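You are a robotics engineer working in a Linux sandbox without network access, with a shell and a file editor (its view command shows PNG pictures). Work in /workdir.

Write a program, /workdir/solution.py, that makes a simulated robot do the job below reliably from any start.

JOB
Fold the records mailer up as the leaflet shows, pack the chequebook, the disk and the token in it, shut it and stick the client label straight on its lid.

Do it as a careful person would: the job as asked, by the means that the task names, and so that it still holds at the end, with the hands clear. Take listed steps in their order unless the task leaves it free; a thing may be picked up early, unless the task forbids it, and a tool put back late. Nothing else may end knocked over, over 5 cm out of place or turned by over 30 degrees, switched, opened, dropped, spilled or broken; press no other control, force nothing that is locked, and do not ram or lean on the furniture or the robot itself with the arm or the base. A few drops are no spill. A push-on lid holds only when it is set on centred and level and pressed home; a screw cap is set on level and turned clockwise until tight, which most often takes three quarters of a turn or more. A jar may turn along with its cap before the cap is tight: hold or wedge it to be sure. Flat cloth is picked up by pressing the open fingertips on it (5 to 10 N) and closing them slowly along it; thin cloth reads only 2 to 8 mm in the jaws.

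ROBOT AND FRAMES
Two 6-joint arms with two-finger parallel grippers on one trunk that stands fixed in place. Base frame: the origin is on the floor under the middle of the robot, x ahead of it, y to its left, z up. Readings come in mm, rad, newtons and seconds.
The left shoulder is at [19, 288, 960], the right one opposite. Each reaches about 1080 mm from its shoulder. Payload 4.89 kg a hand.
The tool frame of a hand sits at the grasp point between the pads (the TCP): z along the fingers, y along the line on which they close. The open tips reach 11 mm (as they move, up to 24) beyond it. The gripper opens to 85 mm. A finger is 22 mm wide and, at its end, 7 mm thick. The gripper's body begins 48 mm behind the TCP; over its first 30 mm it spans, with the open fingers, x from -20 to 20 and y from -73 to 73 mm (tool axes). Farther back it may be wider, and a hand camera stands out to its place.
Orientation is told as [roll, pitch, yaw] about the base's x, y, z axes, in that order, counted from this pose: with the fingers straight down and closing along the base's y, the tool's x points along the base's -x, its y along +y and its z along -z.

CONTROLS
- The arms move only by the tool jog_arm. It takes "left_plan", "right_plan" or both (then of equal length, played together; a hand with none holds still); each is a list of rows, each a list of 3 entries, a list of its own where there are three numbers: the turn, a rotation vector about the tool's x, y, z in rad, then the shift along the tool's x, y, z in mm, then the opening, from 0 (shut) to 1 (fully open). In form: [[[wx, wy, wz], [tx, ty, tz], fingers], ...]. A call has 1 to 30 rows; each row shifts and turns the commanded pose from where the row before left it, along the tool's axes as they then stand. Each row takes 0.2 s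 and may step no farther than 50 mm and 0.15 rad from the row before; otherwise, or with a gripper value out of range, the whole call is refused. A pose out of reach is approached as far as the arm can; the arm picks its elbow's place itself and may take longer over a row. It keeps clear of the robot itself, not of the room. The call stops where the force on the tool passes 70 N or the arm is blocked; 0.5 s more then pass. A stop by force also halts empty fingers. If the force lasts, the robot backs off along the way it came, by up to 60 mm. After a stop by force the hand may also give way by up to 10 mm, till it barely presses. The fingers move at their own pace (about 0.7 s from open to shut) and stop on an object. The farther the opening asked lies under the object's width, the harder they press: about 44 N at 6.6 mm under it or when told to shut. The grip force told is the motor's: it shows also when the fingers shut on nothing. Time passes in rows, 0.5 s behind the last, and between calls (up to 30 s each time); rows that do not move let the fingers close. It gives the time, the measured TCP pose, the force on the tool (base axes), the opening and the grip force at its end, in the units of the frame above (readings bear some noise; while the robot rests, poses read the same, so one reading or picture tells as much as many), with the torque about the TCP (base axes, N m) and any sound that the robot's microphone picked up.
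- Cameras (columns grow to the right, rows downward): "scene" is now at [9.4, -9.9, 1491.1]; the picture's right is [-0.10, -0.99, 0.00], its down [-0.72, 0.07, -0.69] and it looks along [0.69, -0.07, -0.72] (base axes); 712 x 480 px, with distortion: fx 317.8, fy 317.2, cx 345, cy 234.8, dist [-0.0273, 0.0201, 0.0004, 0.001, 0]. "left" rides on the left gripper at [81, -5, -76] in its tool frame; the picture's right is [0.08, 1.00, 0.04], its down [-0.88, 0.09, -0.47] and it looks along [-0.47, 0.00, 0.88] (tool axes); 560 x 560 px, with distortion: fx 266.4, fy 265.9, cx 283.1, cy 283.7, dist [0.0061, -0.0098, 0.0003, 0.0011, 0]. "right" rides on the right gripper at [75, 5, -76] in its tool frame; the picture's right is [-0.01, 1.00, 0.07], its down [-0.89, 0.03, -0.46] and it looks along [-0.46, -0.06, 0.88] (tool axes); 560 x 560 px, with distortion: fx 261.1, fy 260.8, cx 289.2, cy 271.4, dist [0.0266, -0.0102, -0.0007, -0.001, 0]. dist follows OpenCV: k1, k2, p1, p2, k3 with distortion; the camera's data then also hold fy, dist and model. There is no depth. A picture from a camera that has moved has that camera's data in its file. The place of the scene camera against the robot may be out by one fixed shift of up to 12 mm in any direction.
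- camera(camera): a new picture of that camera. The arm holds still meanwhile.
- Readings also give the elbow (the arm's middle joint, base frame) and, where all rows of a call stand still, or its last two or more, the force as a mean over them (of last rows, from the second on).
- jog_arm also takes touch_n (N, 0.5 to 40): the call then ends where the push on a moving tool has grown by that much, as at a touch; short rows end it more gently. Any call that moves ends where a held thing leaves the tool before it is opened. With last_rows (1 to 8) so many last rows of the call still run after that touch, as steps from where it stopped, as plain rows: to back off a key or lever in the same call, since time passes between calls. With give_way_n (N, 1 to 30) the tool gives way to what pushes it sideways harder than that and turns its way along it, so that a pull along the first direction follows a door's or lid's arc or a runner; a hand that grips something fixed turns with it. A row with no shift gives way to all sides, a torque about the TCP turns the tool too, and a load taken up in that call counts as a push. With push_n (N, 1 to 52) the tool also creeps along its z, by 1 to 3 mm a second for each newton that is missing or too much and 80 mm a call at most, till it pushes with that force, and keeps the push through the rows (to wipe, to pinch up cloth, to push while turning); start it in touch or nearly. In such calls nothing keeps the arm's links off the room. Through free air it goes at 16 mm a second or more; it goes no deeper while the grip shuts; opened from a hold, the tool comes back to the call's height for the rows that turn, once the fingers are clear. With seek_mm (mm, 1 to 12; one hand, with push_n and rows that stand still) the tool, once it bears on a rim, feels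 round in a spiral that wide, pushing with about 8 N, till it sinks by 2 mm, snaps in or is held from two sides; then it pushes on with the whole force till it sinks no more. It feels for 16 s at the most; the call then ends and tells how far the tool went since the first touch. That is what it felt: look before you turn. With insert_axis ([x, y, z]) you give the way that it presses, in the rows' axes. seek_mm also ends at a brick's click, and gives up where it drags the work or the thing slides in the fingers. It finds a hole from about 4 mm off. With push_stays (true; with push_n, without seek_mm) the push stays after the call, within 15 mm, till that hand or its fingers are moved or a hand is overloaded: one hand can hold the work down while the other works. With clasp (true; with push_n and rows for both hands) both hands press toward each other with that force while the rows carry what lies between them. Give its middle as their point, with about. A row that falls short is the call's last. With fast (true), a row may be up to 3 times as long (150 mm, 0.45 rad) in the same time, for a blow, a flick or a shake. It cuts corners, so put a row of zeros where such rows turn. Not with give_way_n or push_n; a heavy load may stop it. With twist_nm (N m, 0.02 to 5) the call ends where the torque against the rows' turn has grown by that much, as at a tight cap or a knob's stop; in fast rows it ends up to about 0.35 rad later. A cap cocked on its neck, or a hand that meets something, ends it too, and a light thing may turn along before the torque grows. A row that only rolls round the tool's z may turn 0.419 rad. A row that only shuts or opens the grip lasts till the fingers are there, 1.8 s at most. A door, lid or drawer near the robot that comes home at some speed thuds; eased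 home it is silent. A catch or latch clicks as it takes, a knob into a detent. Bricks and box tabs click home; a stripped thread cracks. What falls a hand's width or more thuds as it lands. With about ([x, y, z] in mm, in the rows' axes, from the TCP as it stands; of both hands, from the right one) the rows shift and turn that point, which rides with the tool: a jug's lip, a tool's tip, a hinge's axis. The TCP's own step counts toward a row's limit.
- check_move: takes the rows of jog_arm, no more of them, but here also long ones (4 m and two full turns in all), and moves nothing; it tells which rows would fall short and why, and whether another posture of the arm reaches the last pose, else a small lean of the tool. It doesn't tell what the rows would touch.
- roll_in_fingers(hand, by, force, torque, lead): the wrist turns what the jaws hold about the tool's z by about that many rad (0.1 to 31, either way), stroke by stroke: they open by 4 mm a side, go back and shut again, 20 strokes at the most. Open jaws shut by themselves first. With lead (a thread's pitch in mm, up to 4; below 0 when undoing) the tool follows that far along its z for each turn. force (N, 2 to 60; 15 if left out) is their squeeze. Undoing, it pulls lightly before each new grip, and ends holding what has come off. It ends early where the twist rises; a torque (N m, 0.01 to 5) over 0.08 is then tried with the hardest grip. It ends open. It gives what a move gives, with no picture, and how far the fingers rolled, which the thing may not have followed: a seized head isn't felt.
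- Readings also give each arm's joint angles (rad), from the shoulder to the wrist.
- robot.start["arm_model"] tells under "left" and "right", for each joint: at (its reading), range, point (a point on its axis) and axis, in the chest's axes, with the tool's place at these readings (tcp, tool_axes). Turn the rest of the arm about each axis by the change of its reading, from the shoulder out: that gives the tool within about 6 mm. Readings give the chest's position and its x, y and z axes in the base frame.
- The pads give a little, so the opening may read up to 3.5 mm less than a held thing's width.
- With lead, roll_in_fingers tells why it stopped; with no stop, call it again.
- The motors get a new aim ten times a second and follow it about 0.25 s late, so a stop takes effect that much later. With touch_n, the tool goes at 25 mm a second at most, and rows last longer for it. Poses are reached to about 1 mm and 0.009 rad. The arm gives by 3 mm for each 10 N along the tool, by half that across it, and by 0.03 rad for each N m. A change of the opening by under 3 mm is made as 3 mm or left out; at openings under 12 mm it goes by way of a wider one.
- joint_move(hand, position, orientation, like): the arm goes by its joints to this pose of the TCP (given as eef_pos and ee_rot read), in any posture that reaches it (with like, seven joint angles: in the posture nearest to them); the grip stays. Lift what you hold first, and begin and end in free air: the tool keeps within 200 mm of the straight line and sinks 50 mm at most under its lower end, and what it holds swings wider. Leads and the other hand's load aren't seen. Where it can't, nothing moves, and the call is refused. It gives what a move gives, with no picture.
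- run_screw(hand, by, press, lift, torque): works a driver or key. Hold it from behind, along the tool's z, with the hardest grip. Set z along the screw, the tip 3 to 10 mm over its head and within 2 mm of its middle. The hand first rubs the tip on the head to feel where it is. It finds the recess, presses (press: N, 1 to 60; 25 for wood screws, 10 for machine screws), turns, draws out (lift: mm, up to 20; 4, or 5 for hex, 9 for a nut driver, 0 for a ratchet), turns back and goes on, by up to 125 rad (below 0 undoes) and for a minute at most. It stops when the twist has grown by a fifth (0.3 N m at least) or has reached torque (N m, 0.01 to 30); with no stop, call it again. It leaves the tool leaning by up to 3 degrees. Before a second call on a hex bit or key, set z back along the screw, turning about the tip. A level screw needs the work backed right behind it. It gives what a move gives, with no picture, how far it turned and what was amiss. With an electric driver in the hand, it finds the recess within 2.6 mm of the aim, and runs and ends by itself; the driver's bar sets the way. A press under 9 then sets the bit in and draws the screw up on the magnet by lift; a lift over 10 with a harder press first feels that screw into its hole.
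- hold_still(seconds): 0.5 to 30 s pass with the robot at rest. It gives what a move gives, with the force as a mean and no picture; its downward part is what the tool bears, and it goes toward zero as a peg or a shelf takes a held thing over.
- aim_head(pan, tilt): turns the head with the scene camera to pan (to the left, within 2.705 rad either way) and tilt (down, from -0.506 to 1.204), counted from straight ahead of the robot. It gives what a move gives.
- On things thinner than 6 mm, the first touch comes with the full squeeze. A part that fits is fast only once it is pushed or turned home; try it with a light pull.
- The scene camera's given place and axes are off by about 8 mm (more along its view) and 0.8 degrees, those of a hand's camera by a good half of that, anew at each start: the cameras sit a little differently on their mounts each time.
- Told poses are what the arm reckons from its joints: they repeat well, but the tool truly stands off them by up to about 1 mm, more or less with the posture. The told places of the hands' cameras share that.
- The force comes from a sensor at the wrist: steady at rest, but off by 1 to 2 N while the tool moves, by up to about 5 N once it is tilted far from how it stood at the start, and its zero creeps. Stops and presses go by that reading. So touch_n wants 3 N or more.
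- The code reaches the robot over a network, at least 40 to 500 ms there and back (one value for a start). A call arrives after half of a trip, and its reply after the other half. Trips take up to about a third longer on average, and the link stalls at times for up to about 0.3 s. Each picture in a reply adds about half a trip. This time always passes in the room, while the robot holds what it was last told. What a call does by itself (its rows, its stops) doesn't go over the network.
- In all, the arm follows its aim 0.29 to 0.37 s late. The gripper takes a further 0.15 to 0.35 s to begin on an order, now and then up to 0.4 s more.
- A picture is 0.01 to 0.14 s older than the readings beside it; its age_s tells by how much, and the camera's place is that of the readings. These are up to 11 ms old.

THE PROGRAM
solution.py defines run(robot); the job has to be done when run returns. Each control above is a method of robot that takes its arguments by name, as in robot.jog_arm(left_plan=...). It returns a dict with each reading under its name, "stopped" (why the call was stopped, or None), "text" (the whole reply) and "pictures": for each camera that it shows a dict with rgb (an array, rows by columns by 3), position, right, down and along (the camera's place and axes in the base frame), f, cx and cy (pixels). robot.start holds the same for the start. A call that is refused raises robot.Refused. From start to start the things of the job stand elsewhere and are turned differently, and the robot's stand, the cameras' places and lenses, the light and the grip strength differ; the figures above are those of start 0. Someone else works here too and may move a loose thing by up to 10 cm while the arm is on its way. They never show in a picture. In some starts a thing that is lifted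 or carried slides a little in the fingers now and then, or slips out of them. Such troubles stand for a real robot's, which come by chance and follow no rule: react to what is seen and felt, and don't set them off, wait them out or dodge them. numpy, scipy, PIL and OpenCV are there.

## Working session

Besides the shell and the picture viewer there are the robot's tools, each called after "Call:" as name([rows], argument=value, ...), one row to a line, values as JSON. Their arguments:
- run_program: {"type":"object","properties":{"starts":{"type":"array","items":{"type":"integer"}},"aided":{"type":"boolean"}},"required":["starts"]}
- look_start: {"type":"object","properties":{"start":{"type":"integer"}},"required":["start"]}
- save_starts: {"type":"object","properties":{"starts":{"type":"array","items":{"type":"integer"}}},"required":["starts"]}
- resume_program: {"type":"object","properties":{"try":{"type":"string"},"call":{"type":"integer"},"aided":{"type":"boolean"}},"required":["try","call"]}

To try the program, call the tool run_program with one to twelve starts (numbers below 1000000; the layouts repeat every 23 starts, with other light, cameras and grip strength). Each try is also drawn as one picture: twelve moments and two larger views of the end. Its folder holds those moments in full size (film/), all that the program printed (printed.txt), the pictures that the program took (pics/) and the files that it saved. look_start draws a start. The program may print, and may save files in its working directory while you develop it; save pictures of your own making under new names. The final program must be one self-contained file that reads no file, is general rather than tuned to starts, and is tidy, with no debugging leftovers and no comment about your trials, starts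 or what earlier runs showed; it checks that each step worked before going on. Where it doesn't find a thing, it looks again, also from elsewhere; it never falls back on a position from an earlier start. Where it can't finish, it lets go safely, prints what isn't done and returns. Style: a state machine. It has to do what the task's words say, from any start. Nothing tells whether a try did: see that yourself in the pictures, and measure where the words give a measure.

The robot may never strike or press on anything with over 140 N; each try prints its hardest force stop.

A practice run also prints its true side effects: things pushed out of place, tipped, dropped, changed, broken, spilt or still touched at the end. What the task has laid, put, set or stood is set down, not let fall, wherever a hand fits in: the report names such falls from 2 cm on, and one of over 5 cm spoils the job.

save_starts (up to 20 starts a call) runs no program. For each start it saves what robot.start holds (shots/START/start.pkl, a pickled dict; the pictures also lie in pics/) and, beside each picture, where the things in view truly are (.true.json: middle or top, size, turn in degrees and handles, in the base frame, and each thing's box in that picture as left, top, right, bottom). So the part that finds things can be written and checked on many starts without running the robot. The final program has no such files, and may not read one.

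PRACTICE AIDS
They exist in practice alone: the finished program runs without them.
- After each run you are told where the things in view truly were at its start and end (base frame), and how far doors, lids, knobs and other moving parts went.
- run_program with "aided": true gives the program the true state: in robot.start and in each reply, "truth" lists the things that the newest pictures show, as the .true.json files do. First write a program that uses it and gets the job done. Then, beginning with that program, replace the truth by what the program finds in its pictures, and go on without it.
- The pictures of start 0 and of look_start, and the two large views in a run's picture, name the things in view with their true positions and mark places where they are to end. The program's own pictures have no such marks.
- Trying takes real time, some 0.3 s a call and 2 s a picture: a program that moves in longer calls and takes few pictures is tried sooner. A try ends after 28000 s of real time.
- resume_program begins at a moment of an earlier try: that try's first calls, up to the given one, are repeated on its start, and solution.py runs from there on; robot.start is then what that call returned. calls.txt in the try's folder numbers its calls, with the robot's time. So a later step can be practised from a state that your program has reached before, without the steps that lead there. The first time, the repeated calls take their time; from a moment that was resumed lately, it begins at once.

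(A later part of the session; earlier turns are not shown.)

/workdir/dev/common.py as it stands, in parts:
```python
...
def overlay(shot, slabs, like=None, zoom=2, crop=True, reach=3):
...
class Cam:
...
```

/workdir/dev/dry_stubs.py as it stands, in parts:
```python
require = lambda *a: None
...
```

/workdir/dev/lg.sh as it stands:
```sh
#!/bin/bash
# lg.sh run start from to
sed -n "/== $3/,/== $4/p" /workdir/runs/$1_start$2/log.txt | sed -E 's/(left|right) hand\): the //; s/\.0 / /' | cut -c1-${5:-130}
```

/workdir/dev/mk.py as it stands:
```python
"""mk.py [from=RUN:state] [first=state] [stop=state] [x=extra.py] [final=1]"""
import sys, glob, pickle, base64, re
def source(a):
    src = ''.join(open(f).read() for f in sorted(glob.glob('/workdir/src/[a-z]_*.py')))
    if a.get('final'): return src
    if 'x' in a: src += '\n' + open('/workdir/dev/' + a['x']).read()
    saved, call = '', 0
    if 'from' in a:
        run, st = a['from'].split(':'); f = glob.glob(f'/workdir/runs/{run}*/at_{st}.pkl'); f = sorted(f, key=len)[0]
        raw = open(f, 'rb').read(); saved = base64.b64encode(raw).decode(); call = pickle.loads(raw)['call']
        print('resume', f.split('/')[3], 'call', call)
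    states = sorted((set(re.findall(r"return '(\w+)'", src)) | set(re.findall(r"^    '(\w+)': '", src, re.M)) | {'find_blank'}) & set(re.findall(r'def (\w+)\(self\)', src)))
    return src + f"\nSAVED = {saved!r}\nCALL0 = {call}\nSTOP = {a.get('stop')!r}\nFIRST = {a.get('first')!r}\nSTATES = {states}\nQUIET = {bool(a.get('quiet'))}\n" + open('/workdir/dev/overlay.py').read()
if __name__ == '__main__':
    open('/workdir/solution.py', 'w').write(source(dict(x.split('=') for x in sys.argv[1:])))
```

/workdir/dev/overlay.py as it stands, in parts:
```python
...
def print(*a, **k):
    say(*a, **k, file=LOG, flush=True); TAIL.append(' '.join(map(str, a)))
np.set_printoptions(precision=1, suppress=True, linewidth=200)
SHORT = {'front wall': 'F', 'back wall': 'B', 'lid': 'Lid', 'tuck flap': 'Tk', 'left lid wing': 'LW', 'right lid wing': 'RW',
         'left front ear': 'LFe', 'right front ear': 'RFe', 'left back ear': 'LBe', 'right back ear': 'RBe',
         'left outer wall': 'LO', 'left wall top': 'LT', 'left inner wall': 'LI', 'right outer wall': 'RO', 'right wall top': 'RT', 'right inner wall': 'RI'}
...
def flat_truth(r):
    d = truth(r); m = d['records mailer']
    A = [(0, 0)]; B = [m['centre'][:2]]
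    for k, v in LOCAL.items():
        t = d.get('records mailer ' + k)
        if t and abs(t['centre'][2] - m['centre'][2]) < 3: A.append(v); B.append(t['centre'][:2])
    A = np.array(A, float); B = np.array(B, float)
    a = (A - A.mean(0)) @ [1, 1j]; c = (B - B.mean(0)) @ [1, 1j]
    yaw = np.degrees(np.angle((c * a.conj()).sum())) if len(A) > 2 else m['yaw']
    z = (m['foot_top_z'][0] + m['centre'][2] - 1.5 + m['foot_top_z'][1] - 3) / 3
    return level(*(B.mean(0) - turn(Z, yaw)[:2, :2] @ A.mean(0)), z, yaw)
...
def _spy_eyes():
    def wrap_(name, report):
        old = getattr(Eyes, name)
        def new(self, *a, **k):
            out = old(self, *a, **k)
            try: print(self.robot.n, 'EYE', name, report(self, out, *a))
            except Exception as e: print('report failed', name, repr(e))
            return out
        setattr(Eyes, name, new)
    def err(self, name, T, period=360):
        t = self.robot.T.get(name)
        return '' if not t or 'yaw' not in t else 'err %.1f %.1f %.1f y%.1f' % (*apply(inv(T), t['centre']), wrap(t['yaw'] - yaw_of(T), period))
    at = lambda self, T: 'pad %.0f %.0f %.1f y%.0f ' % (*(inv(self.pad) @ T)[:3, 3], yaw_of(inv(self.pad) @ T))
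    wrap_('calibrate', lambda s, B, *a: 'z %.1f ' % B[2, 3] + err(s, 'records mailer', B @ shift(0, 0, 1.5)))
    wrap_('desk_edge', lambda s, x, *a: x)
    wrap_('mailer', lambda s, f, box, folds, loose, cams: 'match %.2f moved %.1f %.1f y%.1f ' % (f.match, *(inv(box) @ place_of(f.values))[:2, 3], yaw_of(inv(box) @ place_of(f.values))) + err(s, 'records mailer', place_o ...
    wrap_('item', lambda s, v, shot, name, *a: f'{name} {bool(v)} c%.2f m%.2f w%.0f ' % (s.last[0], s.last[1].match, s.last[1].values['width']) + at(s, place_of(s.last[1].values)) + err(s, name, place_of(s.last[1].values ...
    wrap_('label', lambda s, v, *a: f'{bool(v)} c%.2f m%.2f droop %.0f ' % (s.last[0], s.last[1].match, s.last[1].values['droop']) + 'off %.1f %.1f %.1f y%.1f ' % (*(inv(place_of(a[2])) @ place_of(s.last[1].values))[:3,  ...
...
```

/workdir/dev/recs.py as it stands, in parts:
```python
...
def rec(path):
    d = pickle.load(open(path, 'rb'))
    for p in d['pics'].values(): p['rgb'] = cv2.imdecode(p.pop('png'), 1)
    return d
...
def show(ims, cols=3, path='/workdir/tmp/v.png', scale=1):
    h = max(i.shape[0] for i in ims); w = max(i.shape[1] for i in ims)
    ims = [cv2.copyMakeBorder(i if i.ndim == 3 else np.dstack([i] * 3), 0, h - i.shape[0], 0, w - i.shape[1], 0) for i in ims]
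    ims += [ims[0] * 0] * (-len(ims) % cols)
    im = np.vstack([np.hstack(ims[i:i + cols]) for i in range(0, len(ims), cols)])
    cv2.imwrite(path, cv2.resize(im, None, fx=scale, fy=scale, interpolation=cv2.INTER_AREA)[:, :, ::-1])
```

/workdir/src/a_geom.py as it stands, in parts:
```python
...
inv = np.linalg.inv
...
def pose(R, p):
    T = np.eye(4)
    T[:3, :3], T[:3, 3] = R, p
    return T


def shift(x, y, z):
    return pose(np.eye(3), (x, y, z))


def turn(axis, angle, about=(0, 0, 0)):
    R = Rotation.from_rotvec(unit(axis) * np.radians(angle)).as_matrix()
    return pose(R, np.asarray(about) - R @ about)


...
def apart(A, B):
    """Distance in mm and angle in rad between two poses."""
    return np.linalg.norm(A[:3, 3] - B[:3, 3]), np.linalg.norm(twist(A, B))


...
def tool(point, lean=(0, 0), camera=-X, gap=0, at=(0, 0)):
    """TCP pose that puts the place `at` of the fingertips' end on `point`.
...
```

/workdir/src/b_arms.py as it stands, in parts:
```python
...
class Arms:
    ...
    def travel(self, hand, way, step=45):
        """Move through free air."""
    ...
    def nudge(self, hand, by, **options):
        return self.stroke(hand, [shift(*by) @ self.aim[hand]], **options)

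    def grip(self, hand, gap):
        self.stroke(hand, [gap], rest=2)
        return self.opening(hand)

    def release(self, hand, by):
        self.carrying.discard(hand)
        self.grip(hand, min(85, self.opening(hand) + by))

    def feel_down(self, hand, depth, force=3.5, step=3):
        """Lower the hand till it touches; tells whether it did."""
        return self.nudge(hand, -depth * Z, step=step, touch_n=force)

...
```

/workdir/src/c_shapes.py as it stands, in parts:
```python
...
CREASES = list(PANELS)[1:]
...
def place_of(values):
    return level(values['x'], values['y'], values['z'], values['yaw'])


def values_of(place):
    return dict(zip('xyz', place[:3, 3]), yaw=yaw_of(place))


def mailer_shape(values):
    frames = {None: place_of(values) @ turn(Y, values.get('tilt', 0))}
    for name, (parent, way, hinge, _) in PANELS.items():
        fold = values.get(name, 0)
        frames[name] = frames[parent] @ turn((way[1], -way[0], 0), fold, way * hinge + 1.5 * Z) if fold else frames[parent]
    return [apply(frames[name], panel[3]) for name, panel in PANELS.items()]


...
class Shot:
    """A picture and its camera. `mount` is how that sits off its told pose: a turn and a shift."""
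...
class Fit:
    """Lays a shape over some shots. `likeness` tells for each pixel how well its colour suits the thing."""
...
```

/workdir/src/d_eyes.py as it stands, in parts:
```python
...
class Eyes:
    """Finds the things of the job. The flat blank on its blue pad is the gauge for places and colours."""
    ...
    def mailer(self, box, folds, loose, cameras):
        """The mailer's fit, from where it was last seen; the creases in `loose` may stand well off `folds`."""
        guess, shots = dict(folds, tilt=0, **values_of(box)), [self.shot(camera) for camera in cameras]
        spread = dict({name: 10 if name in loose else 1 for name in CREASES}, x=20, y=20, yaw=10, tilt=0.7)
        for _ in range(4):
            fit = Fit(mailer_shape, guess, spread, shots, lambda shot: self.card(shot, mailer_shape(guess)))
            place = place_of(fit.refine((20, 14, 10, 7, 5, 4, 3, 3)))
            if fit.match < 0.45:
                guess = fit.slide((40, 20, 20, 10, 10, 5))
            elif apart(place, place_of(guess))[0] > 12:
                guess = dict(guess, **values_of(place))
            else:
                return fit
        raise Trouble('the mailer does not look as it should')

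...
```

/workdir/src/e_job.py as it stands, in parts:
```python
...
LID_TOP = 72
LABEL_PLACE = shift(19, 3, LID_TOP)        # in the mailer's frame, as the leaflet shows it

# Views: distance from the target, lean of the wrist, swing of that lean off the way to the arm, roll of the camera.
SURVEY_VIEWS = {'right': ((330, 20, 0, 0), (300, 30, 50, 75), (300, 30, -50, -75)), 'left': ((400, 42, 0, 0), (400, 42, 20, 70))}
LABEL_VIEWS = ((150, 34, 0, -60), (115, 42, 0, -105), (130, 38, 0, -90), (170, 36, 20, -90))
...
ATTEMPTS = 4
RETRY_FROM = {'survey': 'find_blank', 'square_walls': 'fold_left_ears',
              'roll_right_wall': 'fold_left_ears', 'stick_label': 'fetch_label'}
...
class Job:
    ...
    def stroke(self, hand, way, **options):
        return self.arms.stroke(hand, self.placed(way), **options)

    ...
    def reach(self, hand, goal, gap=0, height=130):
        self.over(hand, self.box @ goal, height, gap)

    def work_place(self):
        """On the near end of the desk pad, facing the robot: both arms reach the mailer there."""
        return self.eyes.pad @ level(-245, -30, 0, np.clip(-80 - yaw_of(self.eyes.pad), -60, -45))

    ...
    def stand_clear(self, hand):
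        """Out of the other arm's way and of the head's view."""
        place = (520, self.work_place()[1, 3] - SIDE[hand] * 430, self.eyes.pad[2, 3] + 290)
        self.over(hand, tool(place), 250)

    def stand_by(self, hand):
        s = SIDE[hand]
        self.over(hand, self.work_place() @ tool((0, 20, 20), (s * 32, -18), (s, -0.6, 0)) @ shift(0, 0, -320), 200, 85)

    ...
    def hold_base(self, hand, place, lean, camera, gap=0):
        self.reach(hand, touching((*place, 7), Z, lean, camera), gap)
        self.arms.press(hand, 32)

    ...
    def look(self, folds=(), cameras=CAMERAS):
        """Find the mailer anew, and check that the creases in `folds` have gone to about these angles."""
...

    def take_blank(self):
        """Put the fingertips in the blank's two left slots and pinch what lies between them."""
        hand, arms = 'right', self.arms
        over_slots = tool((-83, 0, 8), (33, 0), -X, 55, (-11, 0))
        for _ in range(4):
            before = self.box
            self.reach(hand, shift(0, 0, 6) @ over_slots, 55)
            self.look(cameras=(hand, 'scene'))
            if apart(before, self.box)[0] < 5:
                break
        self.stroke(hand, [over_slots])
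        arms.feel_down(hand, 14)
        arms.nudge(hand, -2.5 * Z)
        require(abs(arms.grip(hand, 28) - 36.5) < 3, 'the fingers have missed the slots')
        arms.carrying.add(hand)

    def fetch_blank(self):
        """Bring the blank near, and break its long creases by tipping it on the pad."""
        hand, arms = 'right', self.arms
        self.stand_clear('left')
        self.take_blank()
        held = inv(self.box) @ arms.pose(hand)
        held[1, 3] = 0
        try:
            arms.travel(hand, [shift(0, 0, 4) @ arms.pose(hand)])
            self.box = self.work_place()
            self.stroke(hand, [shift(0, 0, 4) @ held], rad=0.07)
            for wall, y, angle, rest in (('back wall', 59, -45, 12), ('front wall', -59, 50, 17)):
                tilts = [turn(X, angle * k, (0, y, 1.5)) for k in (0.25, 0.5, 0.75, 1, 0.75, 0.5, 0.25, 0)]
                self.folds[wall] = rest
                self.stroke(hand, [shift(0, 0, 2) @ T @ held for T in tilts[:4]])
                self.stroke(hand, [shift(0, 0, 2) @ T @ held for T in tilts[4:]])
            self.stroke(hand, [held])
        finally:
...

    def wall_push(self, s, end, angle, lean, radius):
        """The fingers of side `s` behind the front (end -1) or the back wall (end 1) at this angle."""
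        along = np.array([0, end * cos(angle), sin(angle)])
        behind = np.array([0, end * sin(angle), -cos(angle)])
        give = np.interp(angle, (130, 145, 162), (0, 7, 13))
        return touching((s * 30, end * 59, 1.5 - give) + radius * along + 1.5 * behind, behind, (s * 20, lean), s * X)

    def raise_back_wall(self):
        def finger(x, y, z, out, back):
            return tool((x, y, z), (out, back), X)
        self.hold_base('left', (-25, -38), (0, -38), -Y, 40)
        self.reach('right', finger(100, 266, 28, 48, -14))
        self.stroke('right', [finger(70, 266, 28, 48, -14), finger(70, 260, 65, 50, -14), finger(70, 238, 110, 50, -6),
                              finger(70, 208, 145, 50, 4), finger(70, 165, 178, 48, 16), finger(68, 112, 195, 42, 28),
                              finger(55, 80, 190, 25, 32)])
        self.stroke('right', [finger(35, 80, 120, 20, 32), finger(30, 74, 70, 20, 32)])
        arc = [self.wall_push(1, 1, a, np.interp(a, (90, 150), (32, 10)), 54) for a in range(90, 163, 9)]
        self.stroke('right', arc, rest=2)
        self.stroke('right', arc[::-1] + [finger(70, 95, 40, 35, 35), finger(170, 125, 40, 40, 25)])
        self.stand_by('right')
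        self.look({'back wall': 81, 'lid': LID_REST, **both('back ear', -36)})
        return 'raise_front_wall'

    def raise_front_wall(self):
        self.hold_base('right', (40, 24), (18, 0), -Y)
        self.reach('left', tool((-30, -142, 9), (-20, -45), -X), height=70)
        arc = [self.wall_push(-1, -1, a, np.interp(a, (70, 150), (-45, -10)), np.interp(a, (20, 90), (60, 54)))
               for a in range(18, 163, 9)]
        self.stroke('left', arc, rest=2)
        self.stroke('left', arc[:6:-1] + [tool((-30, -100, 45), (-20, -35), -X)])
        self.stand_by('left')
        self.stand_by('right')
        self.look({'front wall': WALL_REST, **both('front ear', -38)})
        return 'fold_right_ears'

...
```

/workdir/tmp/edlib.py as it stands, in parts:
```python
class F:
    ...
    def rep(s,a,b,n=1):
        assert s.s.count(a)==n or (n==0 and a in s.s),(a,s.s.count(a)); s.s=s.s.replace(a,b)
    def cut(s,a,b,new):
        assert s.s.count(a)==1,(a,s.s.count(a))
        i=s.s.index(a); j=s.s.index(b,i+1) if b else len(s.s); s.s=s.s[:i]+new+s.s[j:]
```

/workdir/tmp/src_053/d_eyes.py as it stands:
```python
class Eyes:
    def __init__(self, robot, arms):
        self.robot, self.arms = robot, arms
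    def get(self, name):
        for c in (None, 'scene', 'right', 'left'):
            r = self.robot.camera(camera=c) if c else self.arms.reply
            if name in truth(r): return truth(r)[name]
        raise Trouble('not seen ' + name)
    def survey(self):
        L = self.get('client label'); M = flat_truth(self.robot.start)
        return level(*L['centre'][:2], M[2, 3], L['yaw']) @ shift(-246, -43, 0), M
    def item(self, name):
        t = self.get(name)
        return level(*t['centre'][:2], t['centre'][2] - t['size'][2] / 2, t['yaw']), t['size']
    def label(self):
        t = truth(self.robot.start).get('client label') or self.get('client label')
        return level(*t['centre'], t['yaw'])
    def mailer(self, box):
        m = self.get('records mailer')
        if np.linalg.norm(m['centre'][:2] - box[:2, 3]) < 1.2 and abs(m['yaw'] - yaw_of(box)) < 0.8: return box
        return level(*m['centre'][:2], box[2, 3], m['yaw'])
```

```bash
cd /workdir && dev/lg.sh 054 55 fetch_blank xxxx 200 | head -50; echo; dev/lg.sh 054 22 fetch_blank raise_back 200 | head -70
```

```text
== fetch_blank call 52 t=99
53 stand_cle:3 L -594,345,303 F0,0,0 g85 M(1,-1,-1 y0 t0) 
54 take_blan:6 R -92,-1,20 F0,-1,2 g55.8 
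56 EYE mailer match 0.90 moved -0.2 -0.2 y0 err 1.6 -0.4 -1.1 y0.4
57 take_blan:10 R -93,-1,14 F0,-1,2 g55.8 M(2,0,-1 y0 t0) 
58 take_blan:11 R -93,-1,7 F-1,-1,2 g55.8 M(1,-1,-1 y0 t0) force on the tool changed
59 take_blan:12 R -93,-1,7 F-1,-1,6 g55.8 
60 take_blan:13 R -93,-0,7 F-1,-1,13 g36.7 M(-1,-1,-1 y-1 t0) 
61 fetch_bla:8 R -94,-1,7 F0,0,5 g36.7 M(-1,-2,0 y-1 t0) 
62 fetch_bla:8 R -94,-0,10 F-1,-2,1 g36.7 M(-1,-1,2 y-1 t0) 
63 fetch_bla:10 R -94,-1,10 F0,-1,0 g36.7 M(-2,-1,3 y0 t0) 
64 fetch_bla:14 R -94,21,50 F1,-1,5 g36.7 M(-1,16,44 y0 t44) B=41 Lid=3 
65 fetch_bla:15 R -94,-1,8 F0,0,0 g36.7 M(-1,-1,0 y0 t0) B=13 Lid=0 
66 fetch_bla:14 R -93,-27,53 F-1,1,1 g36.7 M(-1,-22,48 y0 t50) F=48 
67 fetch_bla:15 R -94,-1,9 F0,-1,0 g36.7 M(-1,-1,1 y0 t1) F=21 
68 fetch_bla:16 R -94,-1,7 F0,0,3 g36.7 M(-1,-1,0 y0 t0) 
69 fetch_bla:19 R -92,-0,9 F0,-1,1 g55 M(0,0,0 y0 t0) B=12 
70 stand_by:2 R 169,-70,293 F-1,0,0 g85 M(0,2,11 y0 t11) 
71 stand_by:2 R 170,-69,292 F-1,0,0 g85 
72 stand_by:2 L -170,-67,292 F0,0,-1 g85 
75 EYE mailer match 0.64 moved -0.7 1.1 y-0.4 err 0.2 0.6 10.9 y0.3 F=36 B=0
fetch_blank: the back crease has not given
76 stand_by:2 L -169,-69,292 F0,0,-1 g85 M(0,1,11 y0 t11) 
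77 stand_by:2 R 172,-68,293 F-1,0,0 g85 
== fetch_blank call 77 t=143
78 stand_cle:3 L -440,-68,303 F0,0,0 g85 
79 take_blan:6 R -93,-0,20 F0,0,1 g55.4 M(1,-1,6 y0 t6) 
fetch_blank: the mailer does not look as it should
82 free_hand:8 R -60,-0,71 F0,-1,0 g55.4 M(1,0,10 y0 t10) 
83 stand_by:2 L -169,-69,293 F0,0,-1 g85 
84 stand_by:2 R 171,-70,291 F-1,0,0 g85 
== fetch_blank call 84 t=164
85 stand_cle:3 L -440,-67,304 F-1,0,0 g85 
86 take_blan:6 R -93,1,21 F0,-1,1 g55.4 M(1,-2,0 y0 t0) 
fetch_blank: the mailer does not look as it should
89 free_hand:8 R -60,0,71 F0,0,0 g55.4 M(1,0,11 y0 t11) 
90 stand_by:2 L -169,-70,293 F0,-1,-1 g85 
91 stand_by:2 R 171,-68,292 F-1,0,0 g85 
== fetch_blank call 91 t=185
92 stand_cle:3 L -440,-65,303 F0,0,0 g85 
93 stand_cle:3 L -440,-68,303 F0,0,0 g85 
94 take_blan:6 R -93,-2,21 F-1,-1,1 g55.4 M(1,-2,0 y0 t1) 
95 take_blan:6 R -92,0,19 F-1,-1,1 g55.4 M(1,-2,0 y0 t0) 
fetch_blank: the mailer does not look as it should
98 free_hand:8 R -59,-0,70 F-1,0,0 g55.4 M(1,-1,10 y0 t10) B=10 
99 stand_by:2 L -169,-70,292 F-1,0,0 g85 
100 stand_by:2 R 171,-69,293 F-1,1,0 g85 
Not done: fold the mailer, pack the chequebook, pack the disk, pack the token, shut the mailer, stick the label on
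END B=10 Lid=0 F=21

== fetch_blank call 47 t=88
48 stand_cle:3 L -311,503,303 F0,-1,0 g85.2 M(0,0,0 y-1 t0) 
49 take_blan:6 R -92,-1,19 F0,-2,0 g54.8 
51 EYE mailer match 0.89 moved -0.4 0 y-0.0 err 0.2 0.5 0.1 y-0.5
52 take_blan:10 R -93,-1,13 F0,-2,1 g54.8 
53 take_blan:11 R -92,-1,6 F0,-2,1 g54.8 force on the tool changed
54 take_blan:12 R -92,-1,6 F-1,-2,6 g54.8 
55 take_blan:13 R -92,0,6 F1,1,11 g36.8 M(0,-1,0 y-1 t0) 
56 fetch_bla:8 R -93,-1,6 F2,-1,2 g36.8 M(-1,-1,0 y-1 t0) 
57 fetch_bla:8 R -93,0,9 F-1,-2,-1 g36.8 M(-1,-1,3 y-1 t0) 
58 fetch_bla:10 R -93,-1,10 F2,0,-1 g36.8 M(-1,0,3 y0 t0) 
59 fetch_bla:14 R -92,21,50 F4,-2,3 g36.8 M(0,17,45 y0 t45) B=42 Lid=3 
60 fetch_bla:15 R -93,-1,9 F2,0,0 g36.8 M(0,-1,3 y0 t0) B=13 Lid=0 
61 fetch_bla:14 R -92,-26,53 F2,0,0 g36.8 M(0,-21,49 y0 t50) F=46 
62 fetch_bla:15 R -93,-0,8 F2,-1,0 g36.8 M(-1,0,2 y0 t1) F=20 
63 fetch_bla:16 R -93,0,7 F2,-1,1 g36.8 M(0,1,0 y0 t0) 
64 fetch_bla:19 R -91,-0,8 F2,-1,0 g55.6 M(1,0,0 y0 t0) 
65 stand_by:2 R 172,-68,292 F1,0,0 g85.2 M(1,3,14 y0 t13) 
66 stand_by:2 L -170,-69,292 F0,-1,0 g85.2 
69 EYE mailer match 0.63 moved 1.1 1.1 y-0.1 err -0.2 1.5 14.1 y0.1 F=39 B=-0
fetch_blank: the back crease has not given
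70 stand_by:2 R 170,-68,292 F1,0,0 g85.2 M(0,1,14 y0 t13) 
71 stand_by:2 L -170,-70,292 F0,-1,0 g85.2 
== fetch_blank call 71 t=128
72 stand_cle:3 L -416,130,305 F0,0,0 g85.2 
73 stand_cle:3 L -415,130,302 F0,0,1 g85.2 
74 take_blan:6 R -91,0,19 F2,-1,0 g55.2 M(-1,0,6 y0 t6) 
76 EYE mailer match 0.64 moved -0.2 -2.3 y0.1 err -0.4 2.9 7.1 y0 F=33 B=7
77 take_blan:10 R -92,1,13 F1,0,0 g55.2 M(0,2,3 y0 t3) 
78 take_blan:11 R -92,1,7 F2,-1,0 g55.2 M(0,2,0 y0 t0) B=11 force on the tool changed
79 take_blan:12 R -92,1,7 F0,-1,5 g55.6 
80 take_blan:13 R -91,0,6 F5,-6,18 g36.8 M(1,1,0 y0 t0) 
81 fetch_bla:8 R -93,-0,6 F2,0,0 g36.8 M(0,1,0 y0 t0) 
82 fetch_bla:8 R -91,1,11 F2,-1,-1 g36.8 M(2,1,4 y0 t0) 
83 fetch_bla:10 R -91,0,10 F2,-1,0 g36.8 
84 fetch_bla:14 R -91,22,50 F4,-3,2 g36.8 M(1,18,45 y0 t44) B=41 Lid=3 
85 fetch_bla:15 R -92,-0,10 F2,-1,-1 g36.8 M(1,1,3 y0 t0) B=14 Lid=0 
86 fetch_bla:14 R -91,-25,54 F1,0,0 g36.8 M(2,-20,50 y0 t50) F=46 
87 fetch_bla:15 R -91,0,9 F2,0,0 g36.8 M(1,1,3 y0 t0) F=21 
88 fetch_bla:16 R -91,0,7 F2,0,0 g36.8 M(1,1,0 y0 t0) 
89 fetch_bla:19 R -90,-0,10 F2,0,1 g55.6 M(1,0,0 y0 t0) 
90 stand_by:2 R 170,-70,293 F1,0,0 g85.2 
91 stand_by:2 L -170,-69,292 F0,-2,0 g85.2 
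94 EYE mailer match 0.78 moved 1.7 0.5 y0.3 err -0.5 -0.1 0.1 y-0.5 F=20 B=13
== raise_back_wall call 94 t=165
```

```bash
cd /workdir && cat dev/recs.py; cat tmp/edlib.py; ls runs | grep -E "start16$"; cat runs/054_start16/printed.txt | tail -5; cat > dev/redo.py <<'EOF'
"""redo.py RUN STATE pic pic ... [fold=angle ...]: fit the mailer again on saved pictures"""
from common import *
run, state = sys.argv[1:3]
d = pickle.load(open(f'/workdir/runs/{run}/at_{state}.pkl', 'rb'))
e = Eyes(None); e.__dict__.update(d['eyes']); pics = {}; T = {}
for a in sys.argv[3:]:
    if '=' not in a:
        r = rec(f'/workdir/runs/{run}/pic_{int(a):03d}.pkl'); pics.update(r['pics']); T.update(r['truth'])
folds = dict(d['job']['folds']); LONG = {v: k.replace('lid wing', 'wing') for k, v in SHORT.items()}
folds.update({LONG[a.split('=')[0]]: float(a.split('=')[1]) for a in sys.argv[3:] if '=' in a})
e.robot = Cam(pics); fits = []; old = Fit.refine
def ref(s, *a):
    v = old(s, *a); fits.append(s); print('match %.2f' % s.match, {k: round(x, 1) for k, x in v.items() if abs(x) > 1}); return v
Fit.refine = ref
try: e.mailer(d['job']['box'], folds, {n for n in CREASES if folds[n]} - d['job']['locked'], list(pics))
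except Trouble as t: print(t)
m = T['records mailer']; print('truth', m['centre'], m['yaw'], m['tilt'], {v: T['records mailer ' + k]['now'] for k, v in SHORT.items() if abs(T.get('records mailer ' + k, {}).get('now', 0)) > 1})
f = fits[0]; ims = []
for shot, like in f.views:
    ims.append(overlay(shot, mailer_shape(f.values), like, zoom=3 if shot.camera == 'scene' else 1))
    s2 = Shot.__new__(Shot); s2.__dict__.update(shot.__dict__); s2.rgb = np.dstack([like * 255] * 3); ims.append(overlay(s2, mailer_shape(f.values), like, zoom=3 if shot.camera == 'scene' else 1))
show(ims, 2)
EOF
cd dev && python3 redo.py 054_start55 fetch_blank 87 88
```

```text
import pickle, glob, cv2, numpy as np
def rec(path):
    d = pickle.load(open(path, 'rb'))
    for p in d['pics'].values(): p['rgb'] = cv2.imdecode(p.pop('png'), 1)
    return d
def recs(run): return sorted(glob.glob(f'/workdir/runs/{run}/rec_*.pkl'))
def show(ims, cols=3, path='/workdir/tmp/v.png', scale=1):
    h = max(i.shape[0] for i in ims); w = max(i.shape[1] for i in ims)
    ims = [cv2.copyMakeBorder(i if i.ndim == 3 else np.dstack([i] * 3), 0, h - i.shape[0], 0, w - i.shape[1], 0) for i in ims]
    ims += [ims[0] * 0] * (-len(ims) % cols)
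    im = np.vstack([np.hstack(ims[i:i + cols]) for i in range(0, len(ims), cols)])
    cv2.imwrite(path, cv2.resize(im, None, fx=scale, fy=scale, interpolation=cv2.INTER_AREA)[:, :, ::-1])
class F:
    def __init__(s,p): s.p='/workdir/'+p; s.s=open(s.p).read()
    def __enter__(s): return s
    def __exit__(s,e,*a):
        if e is None: open(s.p,'w').write(s.s)
    def rep(s,a,b,n=1):
        assert s.s.count(a)==n or (n==0 and a in s.s),(a,s.s.count(a)); s.s=s.s.replace(a,b)
    def cut(s,a,b,new):
        assert s.s.count(a)==1,(a,s.s.count(a))
        i=s.s.index(a); j=s.s.index(b,i+1) if b else len(s.s); s.s=s.s[:i]+new+s.s[j:]
054_start16
fetch_blank: the right hand lost what it held
fetch_blank: the right hand lost what it held
fetch_blank: the right hand lost what it held
fetch_blank: the right hand lost what it held
Not done: fold the mailer, pack the chequebook, pack the disk, pack the token, shut the mailer, stick the label on
match 0.41 {'front wall': np.float64(32.0), 'back wall': np.float64(5.5), 'x': np.float64(643.0), 'y': np.float64(-29.4), 'z': np.float64(745.6), 'yaw': np.float64(-80.9)}
match 0.41 {'front wall': np.float64(32.4), 'back wall': np.float64(6.0), 'x': np.float64(642.5), 'y': np.float64(-29.5), 'z': np.float64(745.6), 'yaw': np.float64(-80.8)}
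match 0.41 {'front wall': np.float64(32.4), 'back wall': np.float64(6.0), 'x': np.float64(642.5), 'y': np.float64(-29.5), 'z': np.float64(745.6), 'yaw': np.float64(-80.8)}
match 0.41 {'front wall': np.float64(32.4), 'back wall': np.float64(6.0), 'x': np.float64(642.5), 'y': np.float64(-29.5), 'z': np.float64(745.6), 'yaw': np.float64(-80.8)}
the mailer does not look as it should
truth [638.0, -28.0, 754.0] -83.0 7 {'F': 20.7, 'B': 10.7}
```

View /workdir/tmp/v.png

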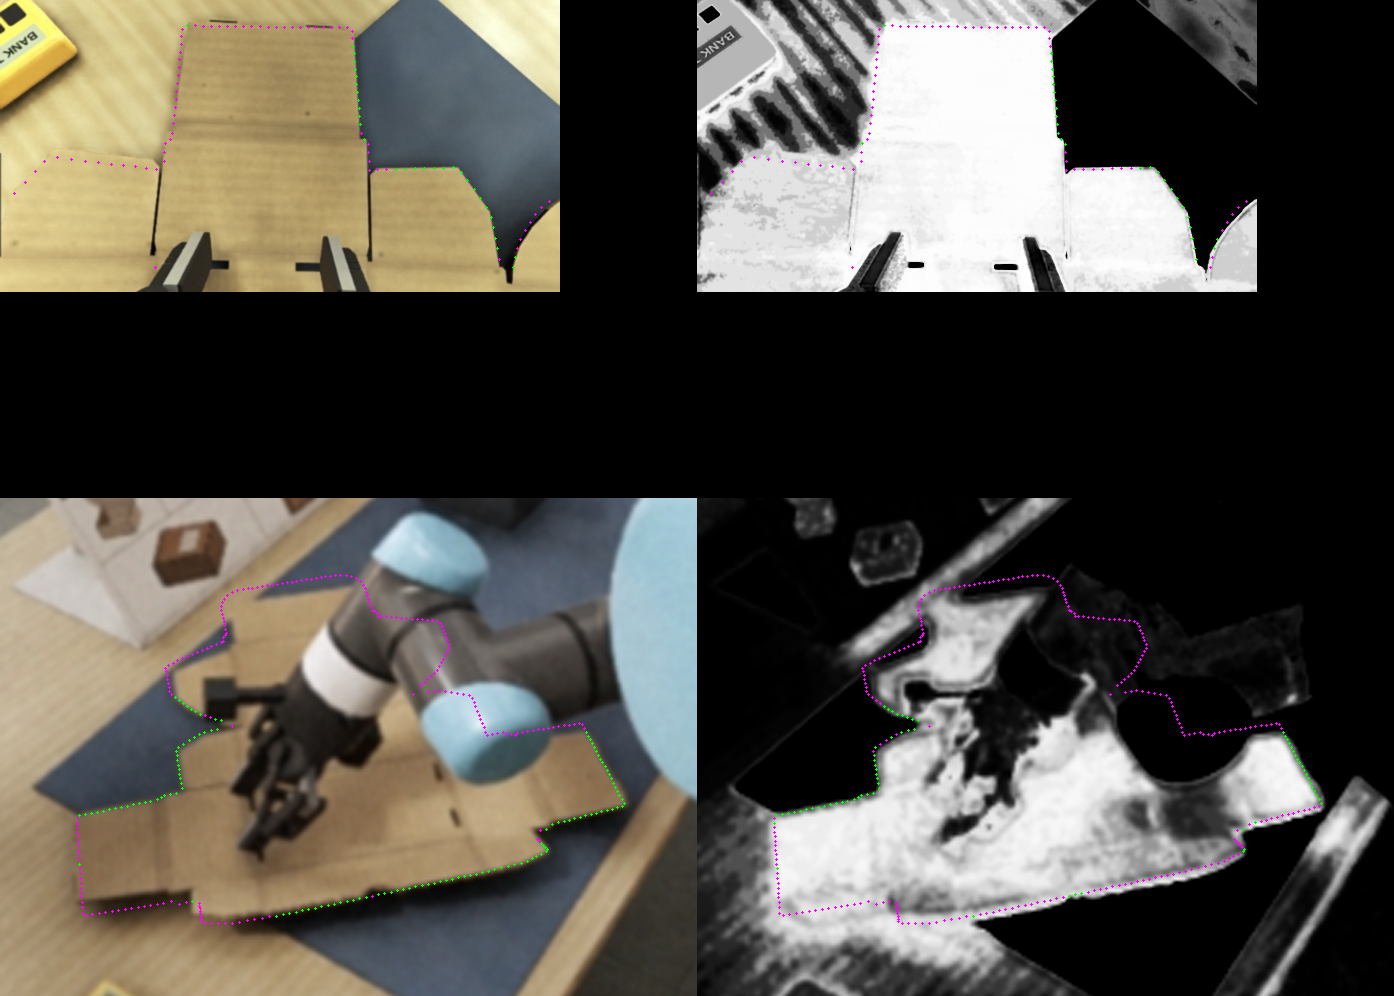

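```bash
cd /workdir && cp -r src tmp/src_054 && cat > tmp/ed.py <<'EOF'
from edlib import F
with F('src/c_shapes.py') as f:
    f.rep("""    frames = {None: place_of(values) @ turn(Y, values.get('tilt', 0))}
""", """    frames = {None: place_of(values) @ turn(Y, values.get('tilt', 0)) @ rocked_back(values.get('rock', 0))}
""")
    f.rep("""def mailer_shape(values):""", """def rocked_back(angle):
    return turn(X, -angle, (0, 59, 1.5))


def mailer_shape(values):""")
with F('src/d_eyes.py') as f:
    f.rep("dict(folds, tilt=0, **values_of(box))", "dict(folds, tilt=0, rock=0, **values_of(box))")
    f.rep("x=20, y=20, yaw=10, tilt=0.7)\n", """x=20, y=20, yaw=10, tilt=0.7)
        if 0 < folds['back wall'] < 45:
            spread['rock'] = 8             # the lid may outweigh the rest
""")
with F('src/e_job.py') as f:
    f.rep("""LABEL_PLACE = shift(19, 3, LID_TOP)        # in the mailer's frame, as the leaflet shows it
""", """LABEL_PLACE = shift(19, 3, LID_TOP)        # in the mailer's frame, as the leaflet shows it
OVER_SLOTS = tool((-83, 0, 8), (33, 0), -X, 55, (-11, 0))
BEFORE_FRONT_WALL = tool((-30, -142, 9), (-20, -45), -X)
""")
    f.rep("""RETRY_FROM = {'survey': 'find_blank', 'square_walls'""", """RETRY_FROM = {'survey': 'find_blank', 'break_creases': 'fetch_blank', 'square_walls'""")
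    f.cut("    def take_blank(self):", "    def wall_push(", '''    def take_blank(self):
        """Put the fingertips in the two left slots and pinch what lies between; tells the hand's pose on the blank."""
        hand, arms = 'right', self.arms
        self.stroke(hand, [55, OVER_SLOTS])
        arms.feel_down(hand, 14)
        arms.nudge(hand, -2.5 * Z)
        require(abs(arms.grip(hand, 28) - 36.5) < 3, 'the fingers have missed the slots')
        arms.carrying.add(hand)
        held = inv(self.box) @ arms.pose(hand)
        return shift(0, -held[1, 3], 0) @ held

    def fetch_blank(self):
        hand, arms = 'right', self.arms
        self.stand_clear('left')
        for _ in range(4):
            before = self.box
            self.reach(hand, shift(0, 0, 6) @ OVER_SLOTS, 55)
            if self.look(cameras=(hand, 'scene'))['back wall'] < 8:
                self.folds['back wall'] = 0
            if apart(before, self.box)[0] < 5:
                break
        held = self.take_blank()
        try:
            arms.travel(hand, [shift(0, 0, 4) @ arms.pose(hand)])
            self.box = self.work_place()
            self.stroke(hand, [shift(0, 0, 4) @ held], rad=0.07)
            self.stroke(hand, [held])
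        finally:
            self.box = place_of(dict(values_of(arms.pose(hand) @ inv(held)), z=self.box[2, 3]))
        arms.release(hand, 18)
        return 'break_creases'

''')
    f.rep('''    def raise_back_wall(self):''', '''    def front_wall_arc(self, end):
        return [self.wall_push(-1, -1, a, np.interp(a, (70, 150), (-45, -10)), np.interp(a, (20, 90), (60, 54)))
                for a in range(18, end + 1, 9)]

    def break_creases(self):
        """Start the back crease by tipping the blank on it; that lets a finger under the front wall, too."""
        def tipped(*angles):
            return [shift(0, 0, 2) @ rocked_back(angle) @ held for angle in angles]
        self.reach('left', BEFORE_FRONT_WALL, height=70)
        held, arc = self.take_blank(), self.front_wall_arc(45)
        if not self.folds['back wall']:
            self.folds['back wall'] = 12
            self.stroke('right', tipped(11, 22, 34, 45))
            self.stroke('right', tipped(34, 22, 13))
        self.stroke('right', tipped(13))
        self.stroke('left', arc[:1])
        self.stroke('right', tipped(9))
        self.arms.release('right', 18)
        self.folds['front wall'] = 17
        self.hold_base('right', (40, 24), (18, 0), -Y)
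        self.stroke('left', arc)
        self.stroke('left', arc[::-1] + [BEFORE_FRONT_WALL])
        self.stand_by('left')
        seen = self.look()
        require(seen['back wall'] > 5 and seen['front wall'] > 8, 'the long creases have not given')
        return 'raise_back_wall'

    def raise_back_wall(self):''')
    f.cut("        self.reach('left', tool((-30, -142, 9), (-20, -45), -X), height=70)", "        self.stroke('left', arc, rest=2)", """        self.reach('left', BEFORE_FRONT_WALL, height=70)
        arc = self.front_wall_arc(162)
""")
EOF
PYTHONPATH=tmp python3 tmp/ed.py && sed -i 's/round(x, 1) for k/round(float(x), 1) for k/' dev/redo.py && cd dev && python3 redo.py 054_start55 fetch_blank 87 88; python3 redo.py 054_start55 fetch_blank 73 74 75;  python3 redo.py 054_start55 fetch_blank 80 81; cat dry.py | head -80
```

```text
match 0.45 {'front wall': 21.6, 'back wall': 15.5, 'rock': 6.6, 'x': 637.6, 'y': -27.9, 'z': 745.6, 'yaw': -82.5}
truth [638.0, -28.0, 754.0] -83.0 7 {'F': 20.7, 'B': 10.7}
match 0.81 {'front wall': 21.0, 'back wall': 11.0, 'rock': 10.7, 'x': 638.1, 'y': -26.9, 'z': 745.6, 'yaw': -83.3}
truth [639.0, -27.0, 758.0] -83.0 11 {'F': 20.8}
match 0.54 {'front wall': 18.8, 'back wall': 11.5, 'rock': 7.0, 'x': 635.5, 'y': -26.3, 'z': 745.6, 'yaw': -83.4}
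truth [638.0, -28.0, 752.0] -83.0 5 {'F': 20.7, 'B': 11.2}
"""Dry run on kinematics alone: reach, joint limits, wrist height, arm-to-arm distance."""
import sys, json, pickle, io, contextlib
sys.path.insert(0, '/workdir/dev'); import mk
import os; os.makedirs('/tmp/dry', exist_ok=True); os.chdir('/tmp/dry'); exec(mk.source({'quiet': 1, **({'x': os.environ['X']} if 'X' in os.environ else {})})); Rot = Rotation
exec(open('/workdir/dev/kin.py').read())
def segd(A, B):
    a = np.concatenate([np.linspace(p, q, 8) for p, q in zip(A, A[1:])]); b = np.concatenate([np.linspace(p, q, 8) for p, q in zip(B, B[1:])])
    return np.linalg.norm(a[:, None] - b, axis=2).min()
class Fake:
    Refused = KeyError
    def __init__(s, n):
        s.start = pickle.load(open(f'/workdir/shots/{n}/start.pkl', 'rb')); d = {}
        for c in ('scene', 'left', 'right'):
            for t in json.load(open(f'/workdir/shots/{n}/pics/000_{c}.true.json'))['things']: d[t['name']] = t
        s.start['truth'] = list(d.values()); s.r = dict(s.start, stopped=None); s.z = d['records mailer']['foot_top_z'][0]
        L = d['client label']; s.pad = level(*L['centre'][:2], s.z, L['yaw']) @ shift(-246, -43, 0)
        s.k = {h: Kin(s.start['arm_model'][h], s.start['chest position']) for h in HANDS}
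        s.q = {h: np.array(s.start[h + '_joint angles'])[Kin.IDX] for h in HANDS}
        s.T = {h: Arms(s).pose(h) for h in HANDS}; s.worst = {}
    def note(s, key, v):
        f = sys._getframe(); names = []
        while f:
            if isinstance(f.f_locals.get('self'), Job) and f.f_code.co_name not in ('stroke', 'run', 'over', 'reach'): names.append(f'{f.f_code.co_name}:{f.f_lineno - f.f_code.co_firstlineno}')
            f = f.f_back
        k = (key, '<'.join(names[:2])); s.worst[k] = min(v, s.worst.get(k, 1e9))
    def chain(s, h):
        F, pts, axs = s.k[h].fk(s.q[h]); return [pts[2], pts[3], pts[4], apply(F, (0, 0, -242)), apply(F, (0, 0, -110))]
    def leaflet(s, h):
        F, pts, axs = s.k[h].fk(s.q[h]); w3 = apply(F, (0, 0, -242))
        w2 = pts[4] + axs[4] * ((pts[3] - pts[4]) @ axs[4]); w1 = pts[3]
        caps = [(pts[2], w1), (w1 + unit(w1 - w2) * 20, w2), (w2 + unit(w2 - w3) * 20, w3), (apply(F, (0, 0, -262)), apply(F, (0, 0, -90))), (apply(F, (60, 0, -85)), apply(F, (0, 0, -85)))]
        P = apply(inv(s.pad), np.concatenate([np.linspace(a, b, 12) for a, b in caps]))
        u = unit([0, 145, 280]); Q = P - (0, 275, 0); t = np.clip(Q @ u, 0, 315)
        return np.linalg.norm(Q - t[:, None] * u - np.clip(Q[:, :1], -220, 200) * X, axis=1).min() - 42
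    def jog_arm(s, **kw):
        for h in HANDS:
            for w, t, g in kw.get(h + '_plan', []):
                assert np.linalg.norm(w) <= 0.15 and np.linalg.norm(t) <= 50 and 0 <= g <= 1
                s.T[h] = s.T[h] @ pose(Rot.from_rotvec(w).as_matrix(), t); s.r[h + '_finger_gap'] = g * 85
                if np.linalg.norm(t) + np.linalg.norm(w) == 0: continue
                q, ok = s.k[h].ik(s.T[h], s.q[h], 25); jump = np.abs(q - s.q[h]).max(); s.q[h] = q
                if not ok: s.note('IKFAIL ' + h, -round(apart(s.k[h].fk(q)[0], s.T[h])[0]))
                if apart(s.k[h].fk(q)[0], s.T[h])[0] > 10: raise Trouble('ik')
                elif q[2] < 0.5: s.note('stretch ' + h, round(q[2], 2))
                m = np.minimum(q - s.k[h].rng[:, 0], s.k[h].rng[:, 1] - q); m[2] = 2.86 - q[2]
                if m.min() < 0.2: s.note(f'limit{m.argmin()} ' + h, round(m.min(), 2))
                if jump > 0.45: s.note('jump ' + h, -round(jump, 2))
                c = s.chain(h); low = min(p[2] for p in c[:4]) - s.z
                if low < 100: s.note('low ' + h, round(low))
                lf = s.leaflet(h)
                if lf < 35: s.note('leaflet ' + h, round(lf))
                d = segd(c, s.chain(OTHER[h]))
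                if d < 150: s.note('near', round(d))
            s.r[h + '_eef_pos'] = s.T[h][:3, 3].tolist(); s.r[h + '_ee_rot'] = Rot.from_matrix(s.T[h][:3, :3] @ np.diag([-1., 1, -1])).as_euler('xyz').tolist()
        return dict(s.r, stopped=None)
    def camera(s, **kw): return s.r
    aim_head = hold_still = camera
exec(open('/workdir/dev/dry_stubs.py').read())
def one(n):
    f = Fake(n)
    with contextlib.redirect_stdout(io.StringIO()) as o: run(f)
    if o.getvalue().count('\n') > 1: say(n, o.getvalue().split('\n')[1][:80], end='; ')
    return f.worst
if __name__ == '__main__':
    from multiprocessing import Pool
    ns = [int(a) for a in sys.argv[1:]] or range(23); res = {}
    for n, w in zip(ns, Pool(2).map(one, ns)):
        for k, v in w.items(): res.setdefault(k, []).append((v, n))
    say()
    for k, v in list(res.items())[:25]: say(*k, len(v), 'starts; worst', ' '.join(f'{a}@{n}' for a, n in sorted(v)[:3]))
```

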